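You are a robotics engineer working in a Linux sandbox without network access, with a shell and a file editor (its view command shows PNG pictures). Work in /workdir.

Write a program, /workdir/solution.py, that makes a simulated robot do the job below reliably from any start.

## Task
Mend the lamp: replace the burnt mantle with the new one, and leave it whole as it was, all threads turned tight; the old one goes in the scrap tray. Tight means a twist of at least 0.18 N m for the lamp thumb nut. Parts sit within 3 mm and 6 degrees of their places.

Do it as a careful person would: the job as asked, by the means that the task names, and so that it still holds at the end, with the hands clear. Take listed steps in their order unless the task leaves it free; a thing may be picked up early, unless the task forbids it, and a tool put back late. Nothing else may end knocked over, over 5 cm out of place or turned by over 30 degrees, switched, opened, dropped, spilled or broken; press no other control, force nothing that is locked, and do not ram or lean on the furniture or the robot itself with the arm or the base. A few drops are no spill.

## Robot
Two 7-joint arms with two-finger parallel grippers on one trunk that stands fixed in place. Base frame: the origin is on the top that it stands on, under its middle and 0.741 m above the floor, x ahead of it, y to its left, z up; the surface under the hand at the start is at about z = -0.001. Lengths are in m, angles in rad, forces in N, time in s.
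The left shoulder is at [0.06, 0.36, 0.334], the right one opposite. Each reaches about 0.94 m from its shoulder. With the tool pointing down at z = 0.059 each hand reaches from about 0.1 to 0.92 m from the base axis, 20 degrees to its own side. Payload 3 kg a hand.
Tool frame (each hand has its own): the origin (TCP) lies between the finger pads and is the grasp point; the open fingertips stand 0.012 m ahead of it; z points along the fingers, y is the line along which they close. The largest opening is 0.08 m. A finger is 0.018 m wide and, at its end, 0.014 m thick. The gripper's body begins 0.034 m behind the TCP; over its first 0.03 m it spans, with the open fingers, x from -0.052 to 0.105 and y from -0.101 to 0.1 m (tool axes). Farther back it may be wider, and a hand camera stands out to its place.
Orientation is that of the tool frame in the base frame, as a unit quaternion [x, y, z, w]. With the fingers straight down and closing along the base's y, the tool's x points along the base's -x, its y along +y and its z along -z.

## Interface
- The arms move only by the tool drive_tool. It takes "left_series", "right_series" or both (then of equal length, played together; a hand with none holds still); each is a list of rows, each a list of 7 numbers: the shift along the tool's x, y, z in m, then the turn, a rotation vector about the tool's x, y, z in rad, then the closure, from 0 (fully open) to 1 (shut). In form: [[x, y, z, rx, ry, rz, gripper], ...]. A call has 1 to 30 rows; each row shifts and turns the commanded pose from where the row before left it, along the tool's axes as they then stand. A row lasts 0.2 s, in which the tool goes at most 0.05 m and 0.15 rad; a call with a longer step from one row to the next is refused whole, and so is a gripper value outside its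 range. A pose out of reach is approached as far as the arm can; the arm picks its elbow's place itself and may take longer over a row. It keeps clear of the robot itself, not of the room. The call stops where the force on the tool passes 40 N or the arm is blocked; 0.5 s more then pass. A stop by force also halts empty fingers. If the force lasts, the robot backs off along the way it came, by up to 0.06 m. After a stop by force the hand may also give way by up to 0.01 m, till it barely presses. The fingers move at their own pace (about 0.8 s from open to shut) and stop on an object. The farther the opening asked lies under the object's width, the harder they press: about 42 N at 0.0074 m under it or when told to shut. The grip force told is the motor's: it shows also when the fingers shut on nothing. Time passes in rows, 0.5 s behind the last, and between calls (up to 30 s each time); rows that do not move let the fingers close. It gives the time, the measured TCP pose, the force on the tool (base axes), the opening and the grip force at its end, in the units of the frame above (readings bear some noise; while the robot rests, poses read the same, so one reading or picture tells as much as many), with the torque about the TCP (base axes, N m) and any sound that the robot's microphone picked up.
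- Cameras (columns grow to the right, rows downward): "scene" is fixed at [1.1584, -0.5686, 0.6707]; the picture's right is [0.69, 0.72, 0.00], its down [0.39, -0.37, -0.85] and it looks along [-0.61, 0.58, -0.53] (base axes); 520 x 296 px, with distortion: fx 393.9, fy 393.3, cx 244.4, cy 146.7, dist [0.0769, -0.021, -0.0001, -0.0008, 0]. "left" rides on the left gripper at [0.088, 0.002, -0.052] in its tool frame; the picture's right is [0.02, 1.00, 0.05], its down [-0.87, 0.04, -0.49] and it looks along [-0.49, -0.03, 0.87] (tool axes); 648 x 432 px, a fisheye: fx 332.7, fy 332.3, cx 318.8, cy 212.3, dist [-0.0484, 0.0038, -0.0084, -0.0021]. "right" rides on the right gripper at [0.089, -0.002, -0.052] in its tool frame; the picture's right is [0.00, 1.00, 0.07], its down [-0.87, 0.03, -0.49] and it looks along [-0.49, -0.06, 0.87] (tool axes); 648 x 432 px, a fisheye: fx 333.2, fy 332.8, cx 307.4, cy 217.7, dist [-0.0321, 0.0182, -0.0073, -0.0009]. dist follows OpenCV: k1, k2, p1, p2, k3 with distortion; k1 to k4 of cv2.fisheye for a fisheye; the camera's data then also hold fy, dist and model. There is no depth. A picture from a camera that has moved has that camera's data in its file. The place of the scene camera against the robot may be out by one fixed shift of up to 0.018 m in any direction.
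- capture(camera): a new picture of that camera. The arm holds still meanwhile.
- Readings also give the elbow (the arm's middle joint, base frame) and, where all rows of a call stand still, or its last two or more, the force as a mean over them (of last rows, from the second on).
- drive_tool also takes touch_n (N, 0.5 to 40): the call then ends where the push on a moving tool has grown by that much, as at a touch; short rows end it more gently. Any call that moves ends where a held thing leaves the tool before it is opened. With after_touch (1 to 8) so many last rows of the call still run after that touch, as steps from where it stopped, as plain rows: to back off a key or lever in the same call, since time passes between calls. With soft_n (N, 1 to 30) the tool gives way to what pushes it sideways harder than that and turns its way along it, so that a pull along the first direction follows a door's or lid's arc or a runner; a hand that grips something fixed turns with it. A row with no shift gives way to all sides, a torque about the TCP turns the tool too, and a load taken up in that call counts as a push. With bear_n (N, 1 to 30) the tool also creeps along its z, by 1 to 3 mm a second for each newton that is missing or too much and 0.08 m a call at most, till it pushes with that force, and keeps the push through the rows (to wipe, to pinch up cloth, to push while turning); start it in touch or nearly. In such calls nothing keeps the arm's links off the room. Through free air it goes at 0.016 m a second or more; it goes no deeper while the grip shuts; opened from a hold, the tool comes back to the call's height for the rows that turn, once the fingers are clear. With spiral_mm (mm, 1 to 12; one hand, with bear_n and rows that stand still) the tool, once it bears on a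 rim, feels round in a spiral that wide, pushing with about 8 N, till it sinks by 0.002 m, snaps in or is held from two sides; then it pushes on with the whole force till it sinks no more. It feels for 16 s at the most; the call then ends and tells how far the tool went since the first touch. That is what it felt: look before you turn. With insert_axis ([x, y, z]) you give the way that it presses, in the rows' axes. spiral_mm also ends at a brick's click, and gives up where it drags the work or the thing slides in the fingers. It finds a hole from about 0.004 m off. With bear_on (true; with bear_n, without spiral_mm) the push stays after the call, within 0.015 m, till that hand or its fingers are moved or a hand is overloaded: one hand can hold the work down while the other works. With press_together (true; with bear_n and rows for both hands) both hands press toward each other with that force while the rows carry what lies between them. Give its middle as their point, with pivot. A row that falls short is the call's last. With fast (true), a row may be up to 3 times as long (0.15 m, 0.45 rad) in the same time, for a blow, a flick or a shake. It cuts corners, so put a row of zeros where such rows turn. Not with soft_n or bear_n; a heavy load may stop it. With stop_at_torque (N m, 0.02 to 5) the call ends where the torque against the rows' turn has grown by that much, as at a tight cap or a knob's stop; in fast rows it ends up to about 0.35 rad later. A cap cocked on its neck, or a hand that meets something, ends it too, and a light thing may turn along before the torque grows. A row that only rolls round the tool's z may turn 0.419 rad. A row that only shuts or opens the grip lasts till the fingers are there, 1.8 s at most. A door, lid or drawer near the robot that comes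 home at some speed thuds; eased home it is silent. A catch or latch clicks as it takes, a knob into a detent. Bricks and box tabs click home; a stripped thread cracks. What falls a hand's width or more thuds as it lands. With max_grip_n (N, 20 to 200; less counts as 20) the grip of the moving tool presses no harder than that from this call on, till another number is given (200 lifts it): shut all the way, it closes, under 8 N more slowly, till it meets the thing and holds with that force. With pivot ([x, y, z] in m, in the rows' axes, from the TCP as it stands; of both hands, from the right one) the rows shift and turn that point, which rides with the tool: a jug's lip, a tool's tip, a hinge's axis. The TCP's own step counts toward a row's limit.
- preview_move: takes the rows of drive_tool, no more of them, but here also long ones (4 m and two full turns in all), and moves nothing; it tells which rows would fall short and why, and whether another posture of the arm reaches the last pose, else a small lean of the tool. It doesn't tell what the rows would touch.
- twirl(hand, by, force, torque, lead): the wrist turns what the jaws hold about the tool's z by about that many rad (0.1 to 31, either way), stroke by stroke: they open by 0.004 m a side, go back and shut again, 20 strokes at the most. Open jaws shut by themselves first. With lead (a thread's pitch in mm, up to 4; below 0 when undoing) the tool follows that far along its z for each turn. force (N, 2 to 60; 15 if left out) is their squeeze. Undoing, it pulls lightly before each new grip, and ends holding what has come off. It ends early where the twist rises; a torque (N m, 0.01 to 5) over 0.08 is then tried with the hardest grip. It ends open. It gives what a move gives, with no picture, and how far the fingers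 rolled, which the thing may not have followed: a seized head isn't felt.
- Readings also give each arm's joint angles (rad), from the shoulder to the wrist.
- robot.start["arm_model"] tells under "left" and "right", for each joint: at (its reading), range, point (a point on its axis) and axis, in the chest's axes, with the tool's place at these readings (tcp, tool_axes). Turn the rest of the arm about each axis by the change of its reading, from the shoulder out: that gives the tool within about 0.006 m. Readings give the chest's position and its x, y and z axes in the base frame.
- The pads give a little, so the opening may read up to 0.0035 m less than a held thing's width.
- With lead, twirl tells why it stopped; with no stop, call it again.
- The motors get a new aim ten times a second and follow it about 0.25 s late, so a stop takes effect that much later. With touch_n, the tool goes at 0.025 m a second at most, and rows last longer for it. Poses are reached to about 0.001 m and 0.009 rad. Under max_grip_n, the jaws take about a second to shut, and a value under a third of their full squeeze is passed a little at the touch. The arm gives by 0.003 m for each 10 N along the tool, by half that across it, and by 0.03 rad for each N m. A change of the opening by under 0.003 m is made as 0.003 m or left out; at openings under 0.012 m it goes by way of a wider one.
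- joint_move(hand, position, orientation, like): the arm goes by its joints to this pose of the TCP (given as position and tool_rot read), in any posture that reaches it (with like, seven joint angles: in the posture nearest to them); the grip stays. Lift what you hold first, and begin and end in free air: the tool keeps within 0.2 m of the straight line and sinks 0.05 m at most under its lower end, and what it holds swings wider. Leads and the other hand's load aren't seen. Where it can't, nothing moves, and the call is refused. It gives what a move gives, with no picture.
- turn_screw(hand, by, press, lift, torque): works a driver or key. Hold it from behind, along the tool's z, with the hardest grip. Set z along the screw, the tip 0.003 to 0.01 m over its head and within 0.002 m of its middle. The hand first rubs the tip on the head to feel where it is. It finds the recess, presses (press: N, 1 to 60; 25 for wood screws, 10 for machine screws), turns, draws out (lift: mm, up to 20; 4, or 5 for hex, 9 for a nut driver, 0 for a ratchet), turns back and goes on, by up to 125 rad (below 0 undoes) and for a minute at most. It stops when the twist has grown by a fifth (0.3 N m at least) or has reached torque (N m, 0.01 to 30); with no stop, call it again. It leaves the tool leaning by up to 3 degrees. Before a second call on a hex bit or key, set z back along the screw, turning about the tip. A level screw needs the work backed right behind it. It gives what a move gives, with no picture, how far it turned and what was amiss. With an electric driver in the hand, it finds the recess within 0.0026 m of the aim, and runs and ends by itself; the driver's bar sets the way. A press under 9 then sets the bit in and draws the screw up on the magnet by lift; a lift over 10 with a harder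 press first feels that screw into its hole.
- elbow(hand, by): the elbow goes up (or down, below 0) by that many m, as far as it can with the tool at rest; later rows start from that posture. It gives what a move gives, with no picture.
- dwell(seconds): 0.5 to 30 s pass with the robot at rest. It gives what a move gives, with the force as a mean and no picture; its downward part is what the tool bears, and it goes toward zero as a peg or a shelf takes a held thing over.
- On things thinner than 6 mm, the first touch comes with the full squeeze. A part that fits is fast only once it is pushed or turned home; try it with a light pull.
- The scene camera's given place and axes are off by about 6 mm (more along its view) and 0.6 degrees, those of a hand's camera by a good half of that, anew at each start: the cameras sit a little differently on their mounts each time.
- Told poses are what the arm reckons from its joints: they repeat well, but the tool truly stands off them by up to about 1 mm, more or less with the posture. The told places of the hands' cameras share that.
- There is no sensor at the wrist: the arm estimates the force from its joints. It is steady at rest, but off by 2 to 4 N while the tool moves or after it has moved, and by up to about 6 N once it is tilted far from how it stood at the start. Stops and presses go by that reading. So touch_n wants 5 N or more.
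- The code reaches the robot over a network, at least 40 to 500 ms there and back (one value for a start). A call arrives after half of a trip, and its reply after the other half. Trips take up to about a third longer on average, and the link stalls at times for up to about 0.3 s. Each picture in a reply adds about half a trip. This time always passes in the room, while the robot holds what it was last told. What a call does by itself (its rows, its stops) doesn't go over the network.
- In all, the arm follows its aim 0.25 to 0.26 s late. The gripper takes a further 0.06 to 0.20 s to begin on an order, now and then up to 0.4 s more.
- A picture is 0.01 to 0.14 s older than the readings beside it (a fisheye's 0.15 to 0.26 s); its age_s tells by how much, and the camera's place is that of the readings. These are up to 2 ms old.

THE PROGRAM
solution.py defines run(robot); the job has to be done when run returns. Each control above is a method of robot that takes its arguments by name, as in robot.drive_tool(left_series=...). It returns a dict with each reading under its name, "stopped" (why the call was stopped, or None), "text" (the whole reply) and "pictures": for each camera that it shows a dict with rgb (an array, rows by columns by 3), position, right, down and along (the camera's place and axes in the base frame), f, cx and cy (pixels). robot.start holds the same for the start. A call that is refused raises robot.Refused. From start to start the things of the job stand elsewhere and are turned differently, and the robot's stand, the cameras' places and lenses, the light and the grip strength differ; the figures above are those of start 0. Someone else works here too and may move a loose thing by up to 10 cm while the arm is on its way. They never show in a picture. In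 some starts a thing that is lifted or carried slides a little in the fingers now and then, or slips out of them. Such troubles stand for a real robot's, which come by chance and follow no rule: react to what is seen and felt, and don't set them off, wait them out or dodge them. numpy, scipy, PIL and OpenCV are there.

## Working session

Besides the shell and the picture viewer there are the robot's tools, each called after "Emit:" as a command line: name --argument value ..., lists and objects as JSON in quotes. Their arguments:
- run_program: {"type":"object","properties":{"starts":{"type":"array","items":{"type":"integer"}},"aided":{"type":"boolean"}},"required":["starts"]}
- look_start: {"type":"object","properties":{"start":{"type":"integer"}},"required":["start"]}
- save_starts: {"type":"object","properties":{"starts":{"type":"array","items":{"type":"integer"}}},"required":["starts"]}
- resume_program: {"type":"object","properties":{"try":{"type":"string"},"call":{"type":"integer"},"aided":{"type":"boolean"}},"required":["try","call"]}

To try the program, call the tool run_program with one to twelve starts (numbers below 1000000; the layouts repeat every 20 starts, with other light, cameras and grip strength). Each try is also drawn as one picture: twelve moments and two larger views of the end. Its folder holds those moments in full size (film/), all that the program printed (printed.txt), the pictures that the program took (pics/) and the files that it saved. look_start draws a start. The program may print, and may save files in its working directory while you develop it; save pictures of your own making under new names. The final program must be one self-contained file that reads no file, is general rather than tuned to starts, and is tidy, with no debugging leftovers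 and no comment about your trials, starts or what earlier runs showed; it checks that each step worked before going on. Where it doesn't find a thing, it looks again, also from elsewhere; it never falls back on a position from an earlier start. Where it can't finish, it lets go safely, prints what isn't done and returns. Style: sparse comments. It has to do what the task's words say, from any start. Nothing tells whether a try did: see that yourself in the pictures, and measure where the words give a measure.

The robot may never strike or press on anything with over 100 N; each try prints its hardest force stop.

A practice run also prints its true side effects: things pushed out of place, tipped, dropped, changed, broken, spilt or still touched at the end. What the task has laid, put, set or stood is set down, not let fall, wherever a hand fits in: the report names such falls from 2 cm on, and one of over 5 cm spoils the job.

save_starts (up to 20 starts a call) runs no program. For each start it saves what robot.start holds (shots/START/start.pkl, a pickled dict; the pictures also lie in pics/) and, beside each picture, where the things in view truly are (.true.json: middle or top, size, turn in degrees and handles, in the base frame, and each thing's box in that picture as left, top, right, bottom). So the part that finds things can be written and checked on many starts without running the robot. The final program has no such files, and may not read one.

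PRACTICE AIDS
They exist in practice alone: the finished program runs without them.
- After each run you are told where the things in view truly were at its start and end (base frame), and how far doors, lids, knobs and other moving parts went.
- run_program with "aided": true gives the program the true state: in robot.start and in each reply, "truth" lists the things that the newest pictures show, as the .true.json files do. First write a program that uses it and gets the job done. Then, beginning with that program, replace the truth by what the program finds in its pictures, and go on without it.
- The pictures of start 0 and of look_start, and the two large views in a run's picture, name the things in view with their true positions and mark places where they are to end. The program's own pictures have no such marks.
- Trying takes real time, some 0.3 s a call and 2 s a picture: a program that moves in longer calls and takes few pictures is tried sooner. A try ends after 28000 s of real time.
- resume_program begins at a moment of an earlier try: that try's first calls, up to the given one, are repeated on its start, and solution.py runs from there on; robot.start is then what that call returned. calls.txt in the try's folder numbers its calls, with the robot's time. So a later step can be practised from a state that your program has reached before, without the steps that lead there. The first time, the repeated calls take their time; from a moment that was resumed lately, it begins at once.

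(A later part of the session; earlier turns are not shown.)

View /workdir/v/all_scene.png

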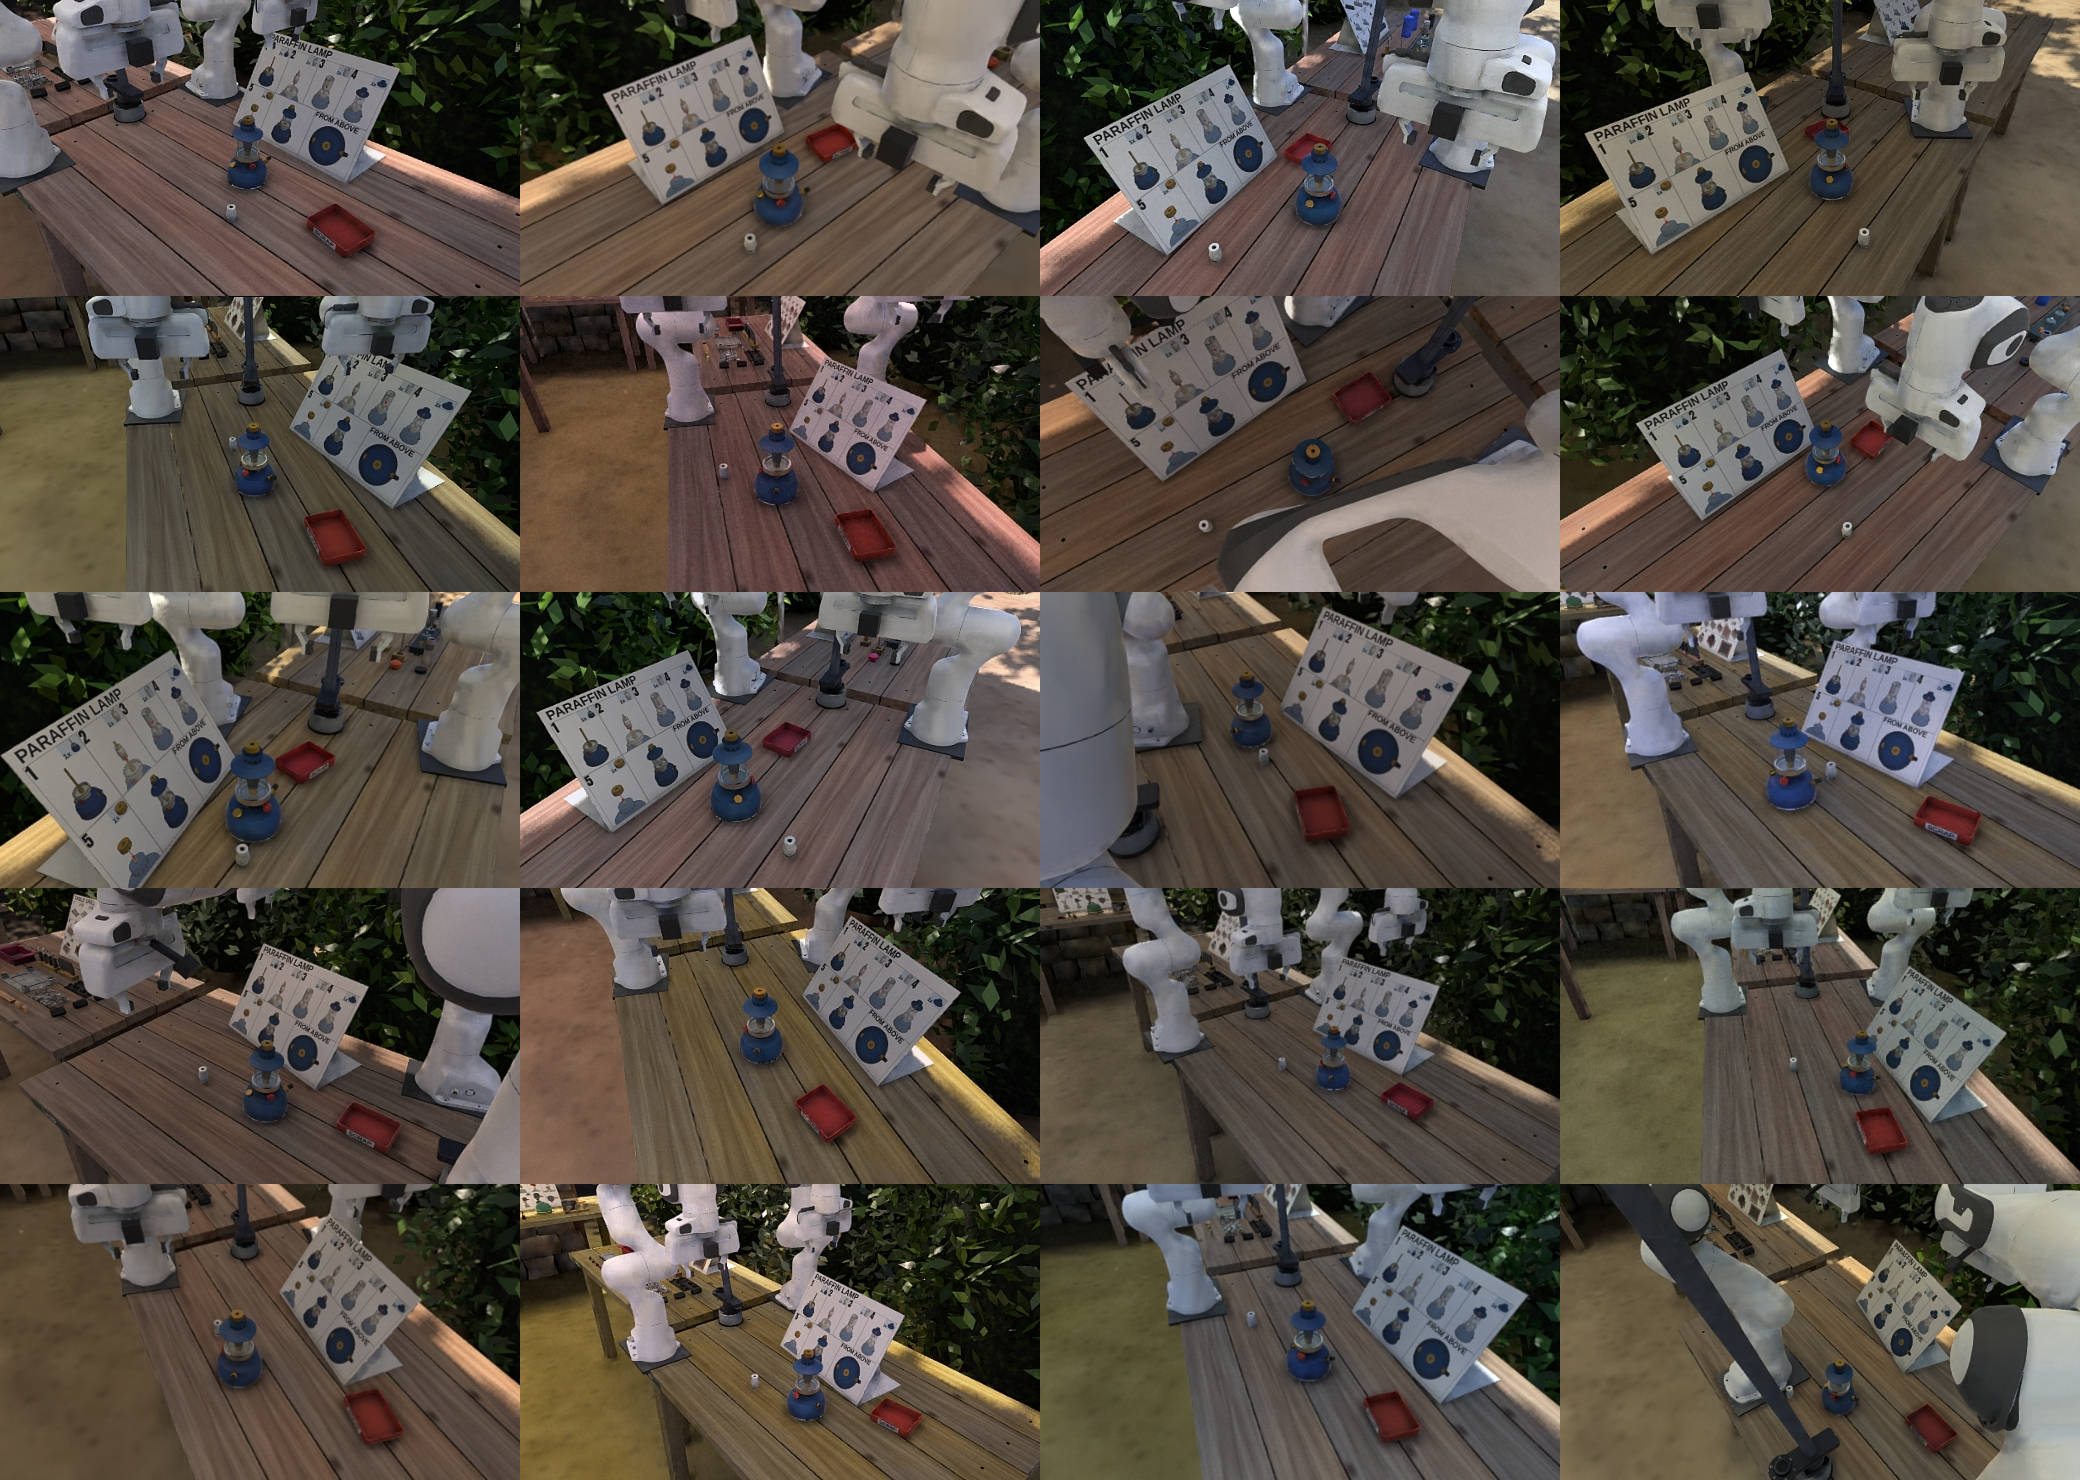

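View /workdir/v/all_left.png

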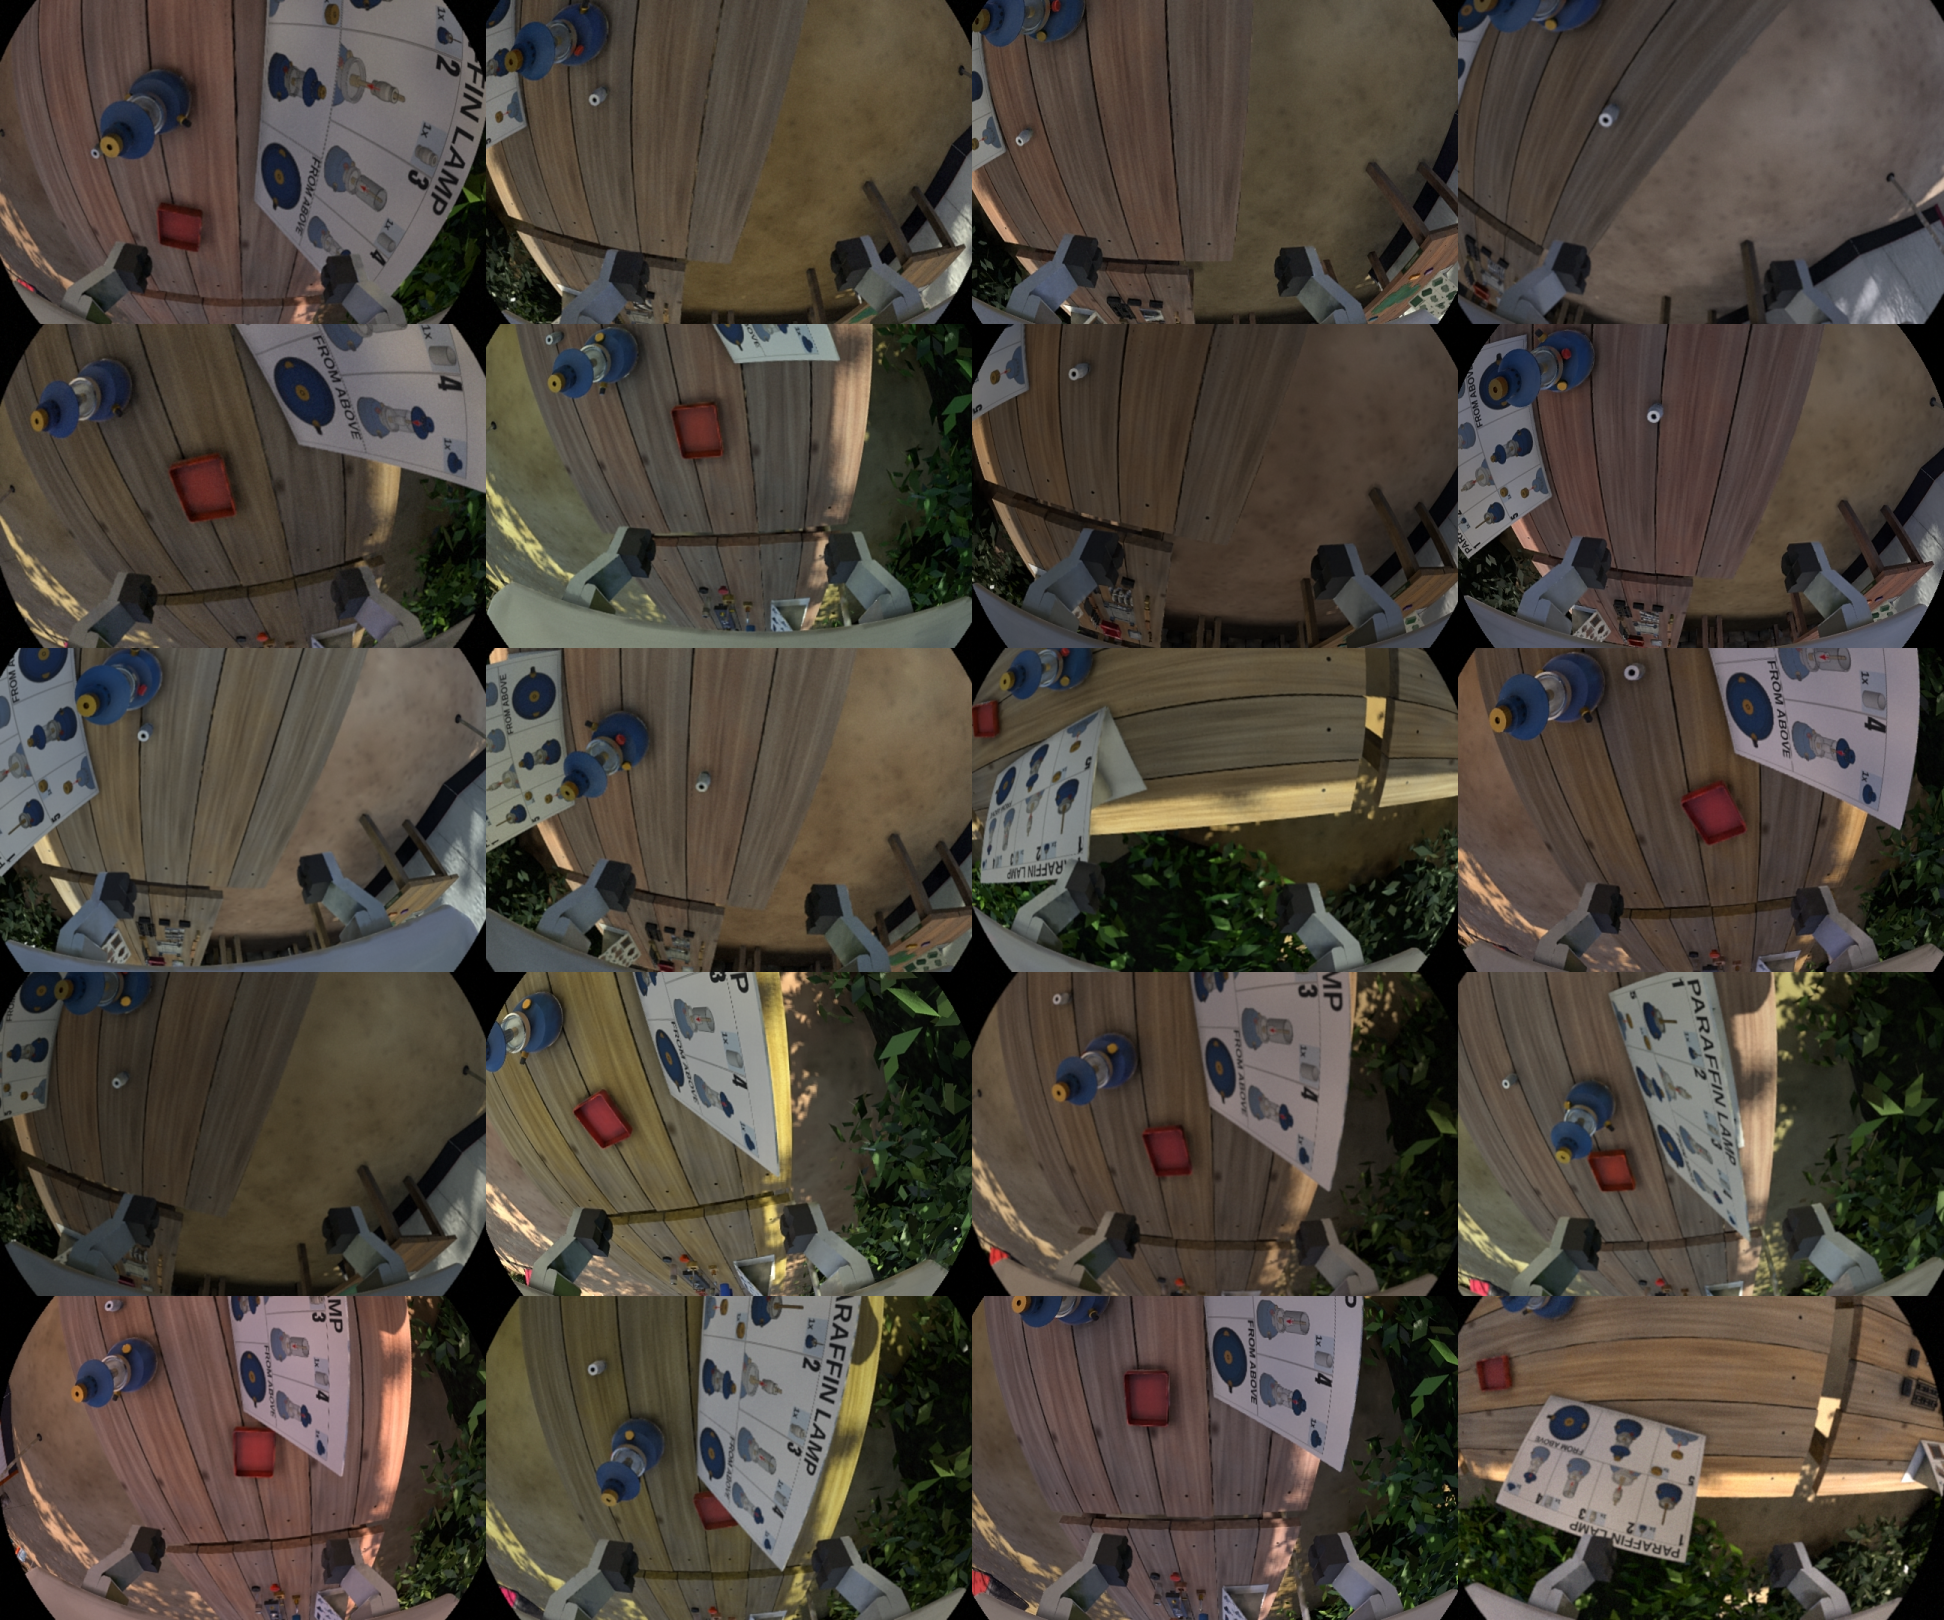

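View /workdir/v/all_right.png

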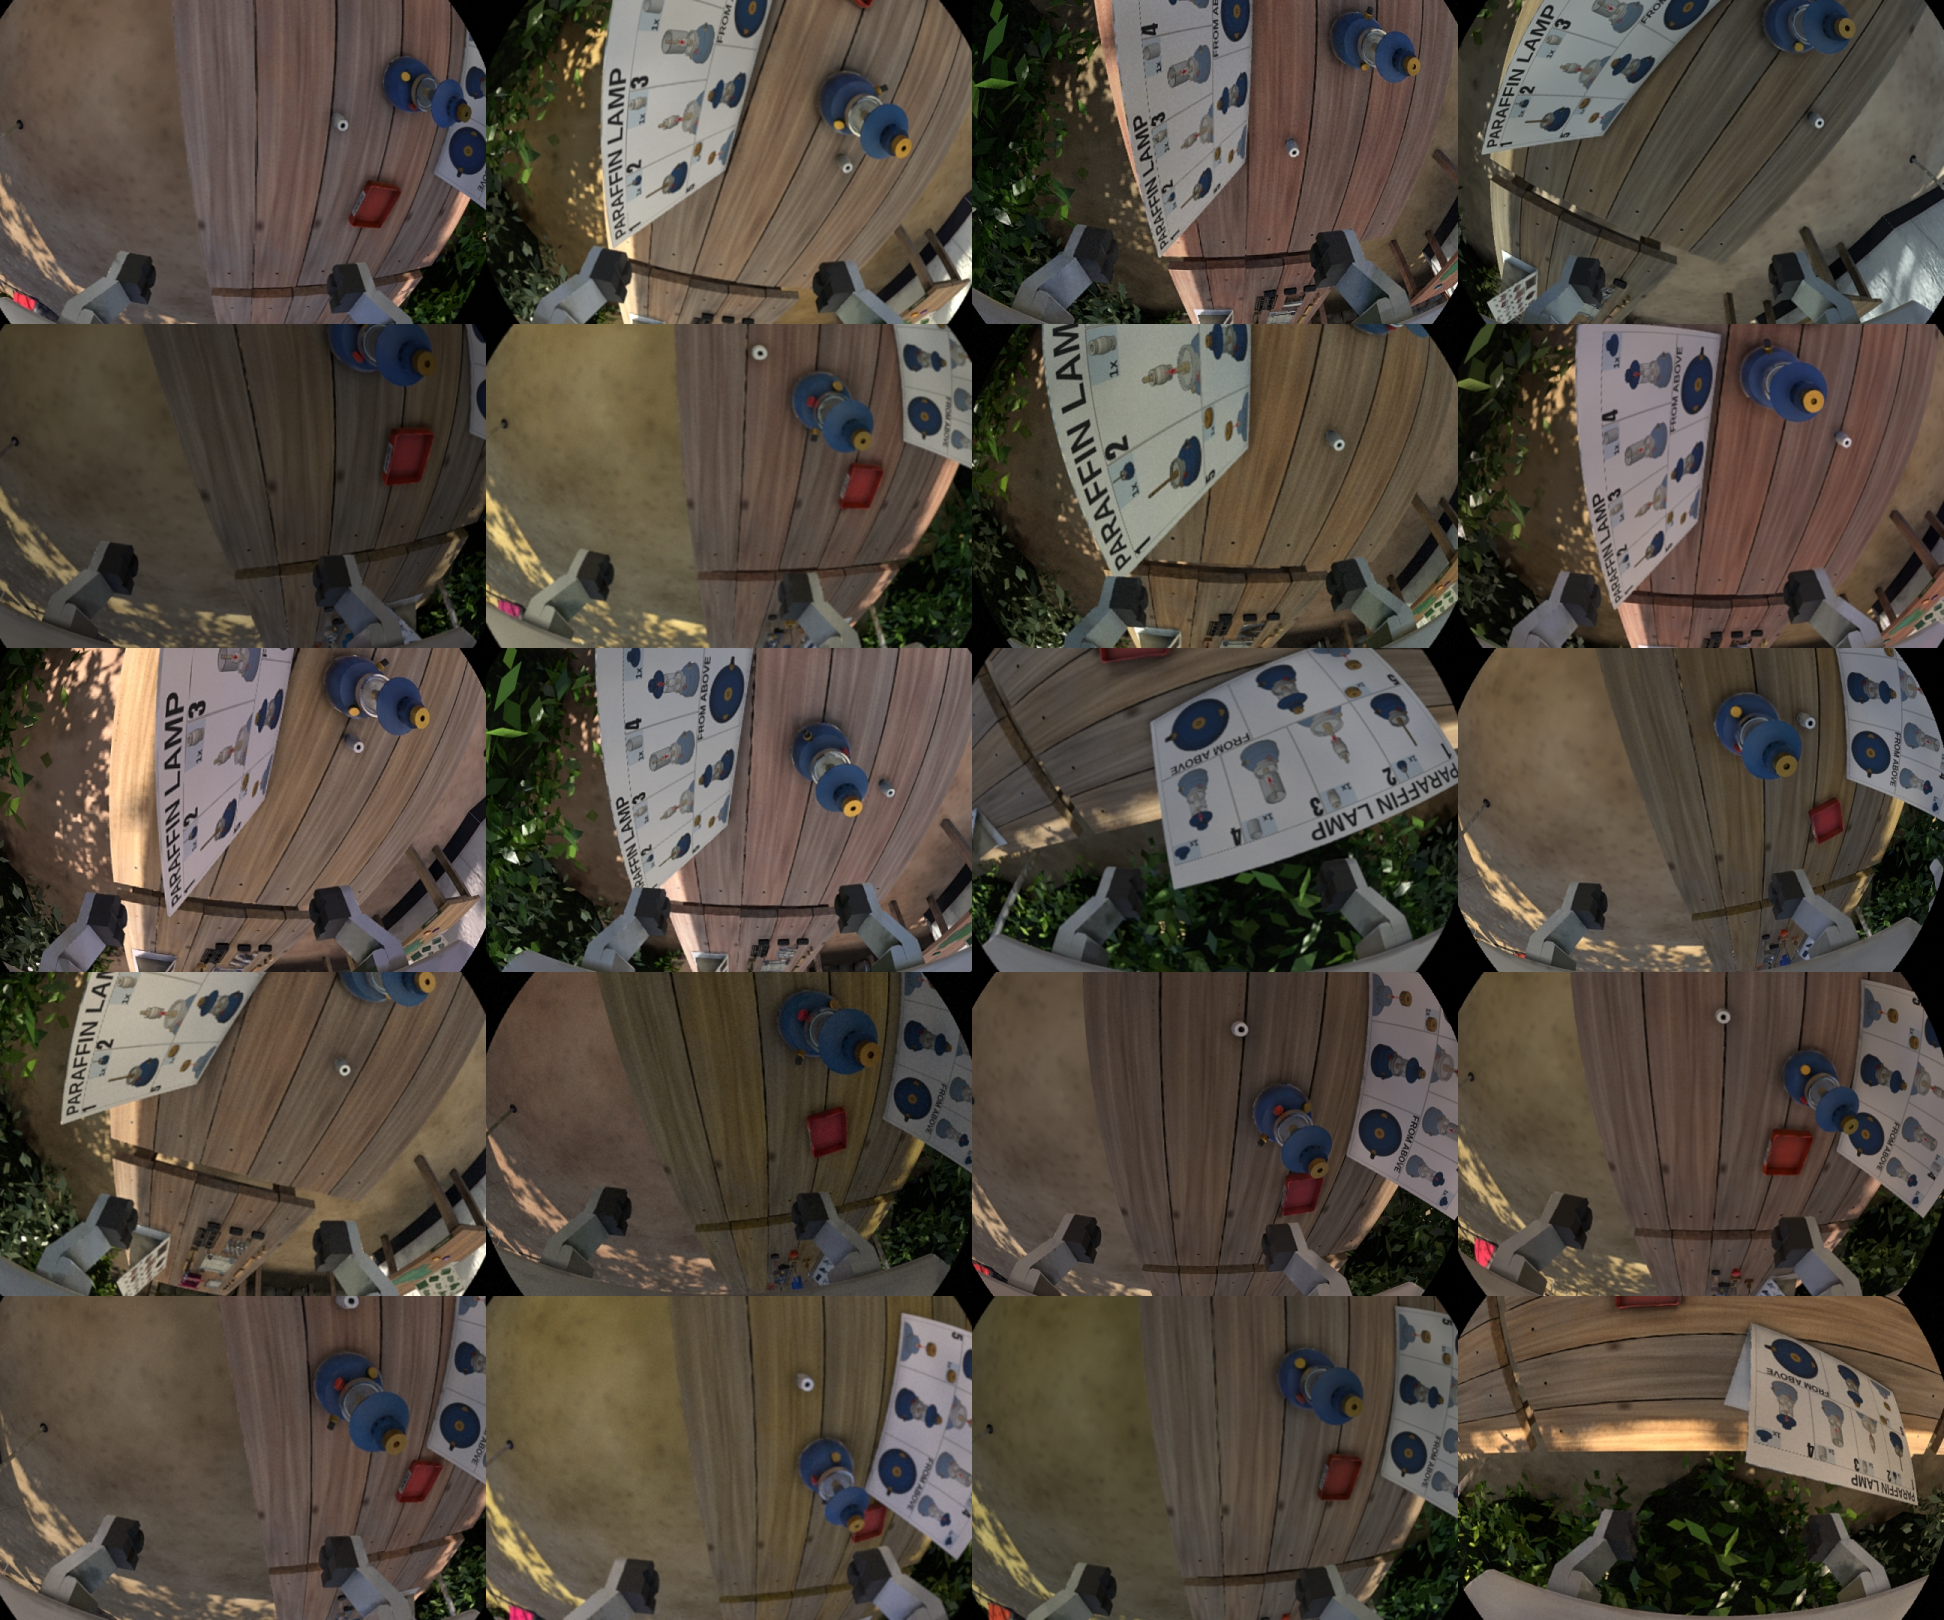

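```bash
cd /workdir; mkdir -p dev; cat > dev/base.py <<'E'
import numpy as np, cv2, pickle
from scipy.spatial.transform import Rotation as Rot

def down(yaw=0.0):
    return Rot.from_euler('z', yaw).as_matrix() @ np.diag([-1.0, 1.0, -1.0])

class Arm:
    def __init__(s, robot, name):
        s.robot, s.name = robot, name
        s.read(robot.start)
        s.grip = 1 - s.width / 0.08 if robot.start[name+'_gripper_force']<3 else 1.0
        s.grip=float(np.clip(s.grip,0,1))
    def read(s, r):
        n = s.name
        s.last = r
        s.p = np.array(r[n + '_position']); s.R = Rot.from_quat(r[n + '_tool_rot']).as_matrix()
        s.f = np.array(r[n + '_wrist_force']); s.tq = np.array(r[n + '_wrist_torque'])
        s.width = r[n + '_width']; s.q = np.array(r[n + '_joint angles'])
        return r
    def rows(s, p=None, R=None, step=0.04, turn=0.14):
        p = s.p if p is None else np.asarray(p, float)
        R = s.R if R is None else R
        rv = Rot.from_matrix(s.R.T @ R).as_rotvec()
        n = int(max(1, np.ceil(np.linalg.norm(p - s.p) / step), np.ceil(np.linalg.norm(rv) / turn)))
        out = []
        for i in range(n):
            Ri = s.R @ Rot.from_rotvec(rv * i / n).as_matrix()
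            out.append([*map(float, Ri.T @ (p - s.p) / n), *map(float, rv / n), s.grip])
        return out
    def drive(s, rows, **kw):
        for i in range(0, len(rows), 30):
            r = s.read(s.robot.drive_tool(**{s.name + '_series': rows[i:i + 30]}, **kw))
            if r['stopped']:
                print('STOP', r['stopped']); break
        return r
    def move(s, p=None, R=None, step=0.04, turn=0.14, **kw):
        return s.drive(s.rows(p, R, step, turn), **kw)
    def jaws(s, w, n=1, **kw):
        s.grip = float(np.clip(1 - w / 0.08, 0, 1))
        return s.drive([[0, 0, 0, 0, 0, 0, s.grip]] * n, **kw)
    def snap(s, tag=None):
        r = s.robot.capture(camera=s.name)
        if tag: pickle.dump(r, open(tag + '.pkl', 'wb'))
        return r
    def say(s, tag):
        print(tag, 't', s.last['t'], 'p', s.p, 'f', s.f, 'tq', s.tq, 'w', s.width, 'gf', s.last[s.name+'_gripper_force'], 'q7', s.q[6])

def truth(r):
    t = r['truth']
    t = t['things'] if isinstance(t, dict) else t
    return {x['name']: x for x in t}
E
cat dev/base.py > solution.py; cat >> solution.py <<'E'

def run(robot):
    print(robot.start['truth'])
    print([a for a in dir(robot) if not a.startswith('_')])
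    T = truth(robot.start)
    a = Arm(robot, 'right')
    c = np.array(T['lamp thumb nut']['centre'])
    r = a.move([c[0], c[1]-0.25, 0.3], down(np.pi/2))
    print(r['text']); print(r.keys(), r['pictures'].keys())
    a.snap('a0')
    # side views
    for k,(d,z,t) in enumerate([(0.10,0.30,0.9),(0.10,0.22,1.05),(0.12,0.17,1.05)]):
        R = down(np.pi/2) @ Rot.from_euler('y', -t).as_matrix()
        print(robot.preview_move(right_series=a.rows([c[0], c[1]-d, z], R)))
        r = a.move([c[0], c[1]-d, z], R); a.say('side')
        r=a.snap(f'b{k}')
    print(r['text'], r.keys())
    a.move([c[0], c[1]-0.1, 0.3])
    a.move([c[0], c[1], 0.24], down(np.pi/2)); a.snap('c0')
    a.move([c[0], c[1], 0.24], down(0.5)); a.snap('c1')
    a.move([c[0], c[1], 0.205], down(0.5)); a.snap('c2')
    m = np.array(T['new mantle']['centre'])
    a.move([m[0], m[1], 0.25], down(1.9))
    a.move([m[0], m[1]-0.02, 0.06]); a.snap('d0')
    a.move([m[0], m[1]-0.02, 0.025]); a.snap('d1')
    a.move([m[0], m[1]-0.02, 0.3])
E
```

```text
(no output)
```

Emit:
run_program --starts '[0]' --aided true

```text
start 0: the program ran to its end; ended at 24 s after 24 calls; force stops 0; side effects: none; picture: runs/002_start0/film.png
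truly, at the start (base frame, m): paraffin lamp middle [0.543, 0.052, 0.09], turned 66.0 degrees; new mantle middle [0.633, -0.098, 0.019], turned -12.0 degrees; lamp globe middle [0.54, 0.045, 0.111], turned 66.0 degrees; lamp hood middle [0.54, 0.045, 0.156], turned 66.0 degrees; lamp thumb nut middle [0.54, 0.045, 0.179], turned 66.0 degrees; burnt mantle middle [0.54, 0.045, 0.112], turned 66.0 degrees; scrap top [0.836, 0.051, 0.002], turned -8.0 degrees; leaflet middle [0.518, 0.32, 0.141], turned 0.0 degrees
truly, at the end (base frame, m): paraffin lamp middle [0.543, 0.052, 0.09], turned 66.0 degrees; new mantle middle [0.633, -0.098, 0.019], turned -12.0 degrees; lamp globe middle [0.54, 0.045, 0.111], turned 66.0 degrees; lamp hood middle [0.54, 0.045, 0.156], turned 66.0 degrees; lamp thumb nut middle [0.54, 0.045, 0.179], turned 66.0 degrees; burnt mantle middle [0.54, 0.045, 0.112], turned 66.0 degrees; scrap top [0.836, 0.051, 0.002], turned -8.0 degrees; leaflet middle [0.518, 0.32, 0.141], turned 0.0 degrees; scrap tray middle [0.836, 0.051, 0.012], turned -8.0 degrees
ize': [0.056, 0.056, 0.069], 'yaw': 66.0, 'tilt': 0, 'foot_top_z': [0.077, 0.146]}, {'name': 'lamp hood', 'centre': [0.54, 0.045, 0.156], 'size': [0.08, 0.08, 0.032], 'yaw': 66.0, 'tilt': 0, 'foot_top_z': [0.14, 0.172]}, {'name': 'lamp thumb nut', 'centre': [0.54, 0.045, 0.179], 'size': [0.026, 0.026, 0.014], 'yaw': 66.0, 'tilt': 0, 'foot_top_z': [0.172, 0.186]}, {'name': 'burnt mantle', 'centre': [0.54, 0.045, 0.112], 'size': [0.025, 0.025, 0.041], 'yaw': 66.0, 'tilt': 0, 'foot_top_z': [0.092, 0.133]}, {'name': 'scrap', 'top': [0.836, 0.051, 0.002], 'size': [0.117, 0.093], 'yaw': -8.0}, {'name': 'leaflet', 'centre': [0.518, 0.32, 0.141], 'size': [0.452, 0.207, 0.285], 'yaw': 0.0, 'tilt':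 0, 'foot_top_z': [-0.001, 0.284]}, {'name': 'scrap tray', 'centre': [0.836, 0.051, 0.012], 'size': [0.123, 0.099, 0.027], 'yaw': -8.0, 'tilt': 0, 'foot_top_z': [-0.001, 0.025]}], 'pictures': {}}
side t 7.2 p [ 0.54   -0.0557  0.2193] f [ 1.  -1.3  0. ] tq [ 0.18 -0.05 -0.09] w 0.08 gf 0.0 q7 -2.353
{'stopped': None, 'text': 'every row is in reach', 'every row is in reach': '', 'truth': [{'name': 'paraffin lamp', 'centre': [0.543, 0.052, 0.09], 'size': [0.125, 0.108, 0.184], 'yaw': 66.0, 'tilt': 0, 'foot_top_z': [-0.001, 0.182]}, {'name': 'new mantle', 'centre': [0.633, -0.098, 0.019], 'size': [0.025, 0.025, 0.041], 'yaw': -12.0, 'tilt': 0, 'foot_top_z': [-0.001, 0.039]}, {'name': 'lamp globe', 'centre': [0.54, 0.045, 0.111], 'size': [0.056, 0.056, 0.069], 'yaw': 66.0, 'tilt': 0, 'foot_top_z': [0.077, 0.146]}, {'name': 'lamp hood', 'centre': [0.54, 0.045, 0.156], 'size': [0.08, 0.08, 0.032], 'yaw': 66.0, 'tilt': 0, 'foot_top_z': [0.14, 0.172]}, {'name': 'lamp thumb nut', 'centre': [0.54, 0.045, 0.179], 'size': [0.026, 0.026, 0.014], 'yaw': 66.0, 'tilt': 0, 'foot_top_z': [0.172, 0.186]}, {'name': 'burnt mantle', 'centre': [0.54, 0.045, 0.112], 'size': [0.025, 0.025, 0.041], 'yaw': 66.0, 'tilt': 0, 'foot_top_z': [0.092, 0.133]}, {'name': 'scrap', 'top': [0.836, 0.051, 0.002], 'size': [0.117, 0.093], 'yaw': -8.0}, {'name': 'leaflet', 'centre': [0.518, 0.32, 0.141], 'size': [0.452, 0.207, 0.285], 'yaw': 0.0, 'tilt': 0, 'foot_top_z': [-0.001, 0.284]}, {'name': 'scrap tray', 'centre': [0.836, 0.051, 0.012], 'size': [0.123, 0.099, 0.027], 'yaw': -8.0, 'tilt': 0, 'foot_top_z': [-0.001, 0.025]}], 'pictures': {}}
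side t 8.6 p [ 0.5401 -0.0748  0.1702] f [ 0.8  0.6 -0.5] tq [-0.1   0.1   0.24] w 0.08 gf 0.0 q7 -2.471
taken dict_keys(['stopped', 'text', 'taken', 'truth', 'pictures'])
```

```bash
cd /workdir; ls -R runs | head -70; cut -c1-400 runs/002_start0/printed.txt; cat runs/002_start0/calls.txt | cut -c1-200
```

```text
runs:
002_start0

runs/002_start0:
a0.pkl
b0.pkl
b1.pkl
b2.pkl
c0.pkl
c1.pkl
c2.pkl
calls.txt
d0.pkl
d1.pkl
film
film.png
pics
printed.txt
solution.py

runs/002_start0/film:
00_0s.png
01_0s.png
02_5s.png
03_5s.png
04_5s.png
05_12s.png
06_12s.png
07_19s.png
08_19s.png
09_19s.png
10_24s.png
11_24s.png

runs/002_start0/pics:
000_left.json
000_left.png
000_right.json
000_right.png
000_scene.json
000_scene.png
002_right.json
002_right.png
006_right.json
006_right.png
009_right.json
009_right.png
012_right.json
012_right.png
016_right.json
016_right.png
018_right.json
018_right.png
020_right.json
020_right.png
024_right.json
024_right.png
026_right.json
026_right.png
[{'name': 'paraffin lamp', 'centre': [0.543, 0.052, 0.09], 'size': [0.125, 0.108, 0.184], 'yaw': 66.0, 'tilt': 0, 'foot_top_z': [-0.001, 0.182]}, {'name': 'new mantle', 'centre': [0.633, -0.098, 0.019], 'size': [0.025, 0.025, 0.041], 'yaw': -12.0, 'tilt': 0, 'foot_top_z': [-0.001, 0.039]}, {'name': 'lamp globe', 'centre': [0.54, 0.045, 0.111], 'size': [0.056, 0.056, 0.069], 'yaw': 66.0, 'tilt': 0,
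['Refused', 'start']
t: 3.0
left_position: [0.5159, 0.1926, 0.3453]
left_tool_rot: [0.0, 1.0, 0.0, 0.0]
left_wrist_force: [-0.2, -0.3, 0.0]
left_wrist_torque: [0.01, -0.03, 0.03]
left_width: 0.08
left_gripper_force: 0.1
left_joint angles: [0.237, -0.195, 0.11, 2.253, 0.024, 1.082, 0.333]
left_elbow: [0.076, 0.3472, 0.6599]
right_position: [0.5399, -0.2051, 0.2997]
right_tool_rot: [-0.707, 0.707, 0.0, 0.0]
right_wrist_force: [0.8, -2.4, -0.3]
right_wrist_torque: [0.44, 0.03, 0.0]
right_width: 0.08
right_gripper_force: 0.0
right_joint angles: [0.236, -0.093, 0.075, 2.265, 0.007, 0.967, -1.264]
right_elbow: [0.11, -0.342, 0.6561]
right joints allow a turn about the tool's z of: [3.316, -2.269]
chest position: [-0.0001, 0.0001, 0.334]
chest axes: [[1.0, 0.0, 0.0], [0.0, 1.0, 0.0], [0.0, 0.0, 1.0]]
dict_keys(['stopped', 'text', 't', 'left_position', 'left_tool_rot', 'left_wrist_force', 'left_wrist_torque', 'left_width', 'left_gripper_force', 'left_joint angles', 'left_elbow', 'right_position', 'right_tool_rot', 'right_wrist_force', 'right_wrist_torque', 'right_width', 'right_gripper_force', 'right_joint angles', 'right_elbow', "right joints allow a turn about the tool's z of", 'chest positio
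{'stopped': None, 'text': 'every row is in reach', 'every row is in reach': '', 'truth': [{'name': 'paraffin lamp', 'centre': [0.543, 0.052, 0.09], 'size': [0.125, 0.108, 0.184], 'yaw': 66.0, 'tilt': 0, 'foot_top_z': [-0.001, 0.182]}, {'name': 'new mantle', 'centre': [0.633, -0.098, 0.019], 'size': [0.025, 0.025, 0.041], 'yaw': -12.0, 'tilt': 0, 'foot_top_z': [-0.001, 0.039]}, {'name': 'lamp globe
side t 5.5 p [ 0.5402 -0.0549  0.3009] f [ 1.1 -1.8 -1.2] tq [ 0.28  0.06 -0.13] w 0.08 gf 0.1 q7 -2.014
{'stopped': None, 'text': 'every row is in reach', 'every row is in reach': '', 'truth': [{'name': 'paraffin lamp', 'centre': [0.543, 0.052, 0.09], 'size': [0.125, 0.108, 0.184], 'yaw': 66.0, 'tilt': 0, 'foot_top_z': [-0.001, 0.182]}, {'name': 'new mantle', 'centre': [0.633, -0.098, 0.019], 'size': [0.025, 0.025, 0.041], 'yaw': -12.0, 'tilt': 0, 'foot_top_z': [-0.001, 0.039]}, {'name': 'lamp globe
side t 7.2 p [ 0.54   -0.0557  0.2193] f [ 1.  -1.3  0. ] tq [ 0.18 -0.05 -0.09] w 0.08 gf 0.0 q7 -2.353
{'stopped': None, 'text': 'every row is in reach', 'every row is in reach': '', 'truth': [{'name': 'paraffin lamp', 'centre': [0.543, 0.052, 0.09], 'size': [0.125, 0.108, 0.184], 'yaw': 66.0, 'tilt': 0, 'foot_top_z': [-0.001, 0.182]}, {'name': 'new mantle', 'centre': [0.633, -0.098, 0.019], 'size': [0.025, 0.025, 0.041], 'yaw': -12.0, 'tilt': 0, 'foot_top_z': [-0.001, 0.039]}, {'name': 'lamp globe
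side t 8.6 p [ 0.5401 -0.0748  0.1702] f [ 0.8  0.6 -0.5] tq [-0.1   0.1   0.24] w 0.08 gf 0.0 q7 -2.471
taken dict_keys(['stopped', 'text', 'taken', 'truth', 'pictures'])
1 3.0 s drive_tool
2 3.1 s capture
3 3.3 s preview_move
4 5.5 s drive_tool
5 5.6 s capture
6 5.8 s preview_move
7 7.2 s drive_tool
8 7.4 s capture
9 7.6 s preview_move
10 8.6 s drive_tool
11 8.7 s capture
12 10.2 s drive_tool
13 12.4 s drive_tool
14 12.6 s capture
15 15.2 s drive_tool
16 15.3 s capture
17 16.2 s drive_tool
18 16.4 s capture
19 19.2 s drive_tool
20 20.8 s drive_tool
21 20.9 s capture
22 21.8 s drive_tool
23 21.9 s capture
24 24.0 s drive_tool
```

View /workdir/runs/002_start0/film.png

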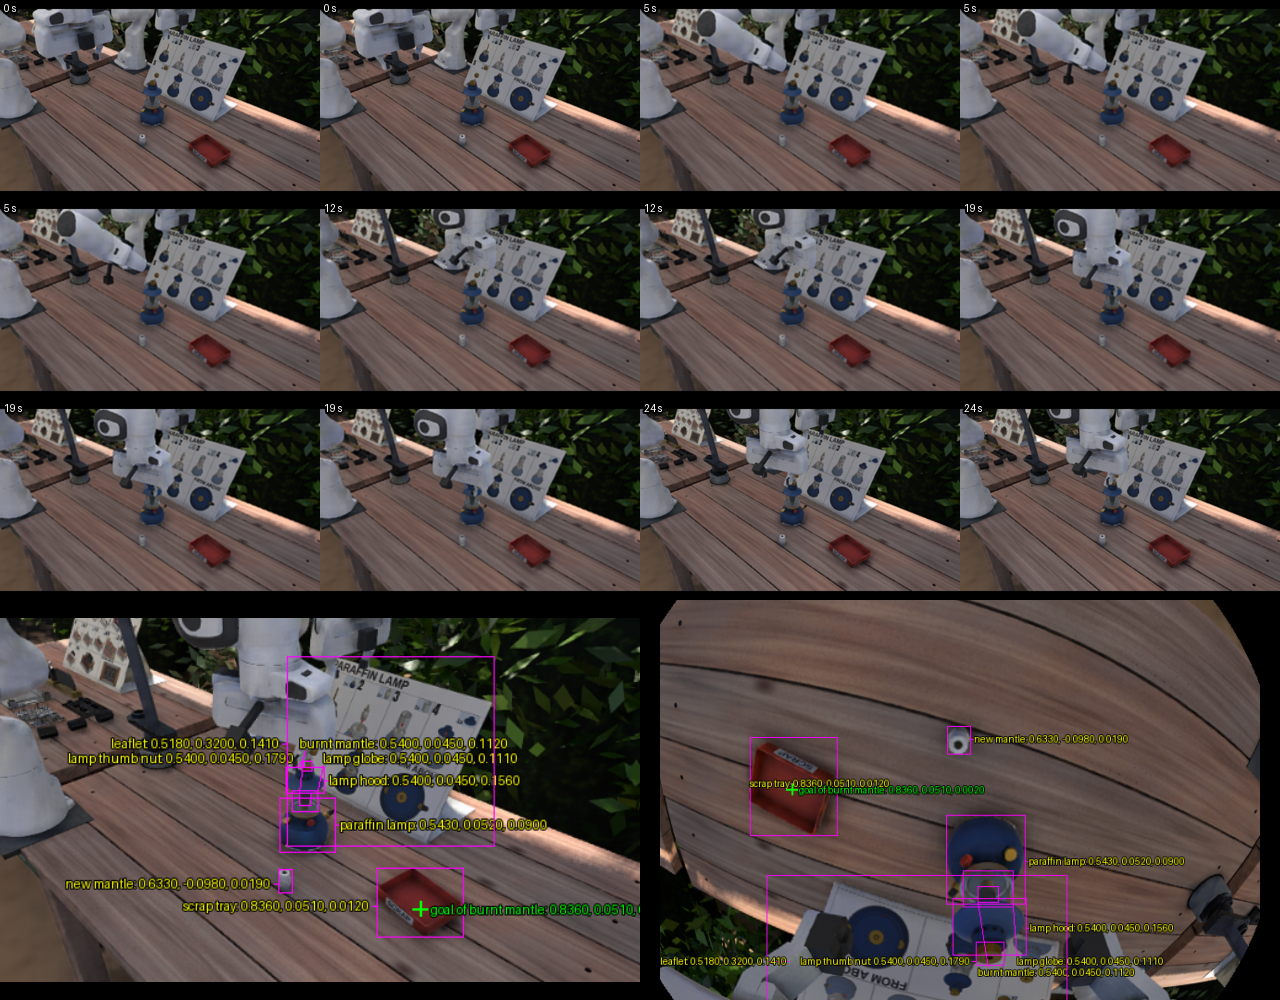

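```bash
cd /workdir; cat > dev/mont.py <<'E'
import sys,cv2,numpy as np
def mont(ims,out,cols=3,scale=1.0,labels=None):
    ims=[cv2.resize(i,None,fx=scale,fy=scale,interpolation=cv2.INTER_CUBIC if scale>1 else cv2.INTER_AREA) for i in ims]
    h=max(i.shape[0] for i in ims);w=max(i.shape[1] for i in ims)
    rows=(len(ims)+cols-1)//cols
    M=np.zeros((rows*h,cols*w,3),np.uint8)
    for k,i in enumerate(ims):
        r,c=divmod(k,cols);M[r*h:r*h+i.shape[0],c*w:c*w+i.shape[1]]=i
        if labels: cv2.putText(M,str(labels[k]),(c*w+3,r*h+14),0,0.45,(0,255,255),1)
    cv2.imwrite(out,M)
if __name__=='__main__':
    out,cols,scale,flip=sys.argv[1],int(sys.argv[2]),float(sys.argv[3]),int(sys.argv[4])
    ims=[cv2.imread(f) for f in sys.argv[5:]]
    if flip: ims=[i[::-1,::-1] for i in ims]
    mont(ims,out,cols,scale,[f.split('/')[-1] for f in sys.argv[5:]])
E
python3 dev/mont.py v/a.png 3 1 1 runs/002_start0/pics/{002,006,009,012,016,018,020,024,026}_right.png
```

```text
(no output)
```

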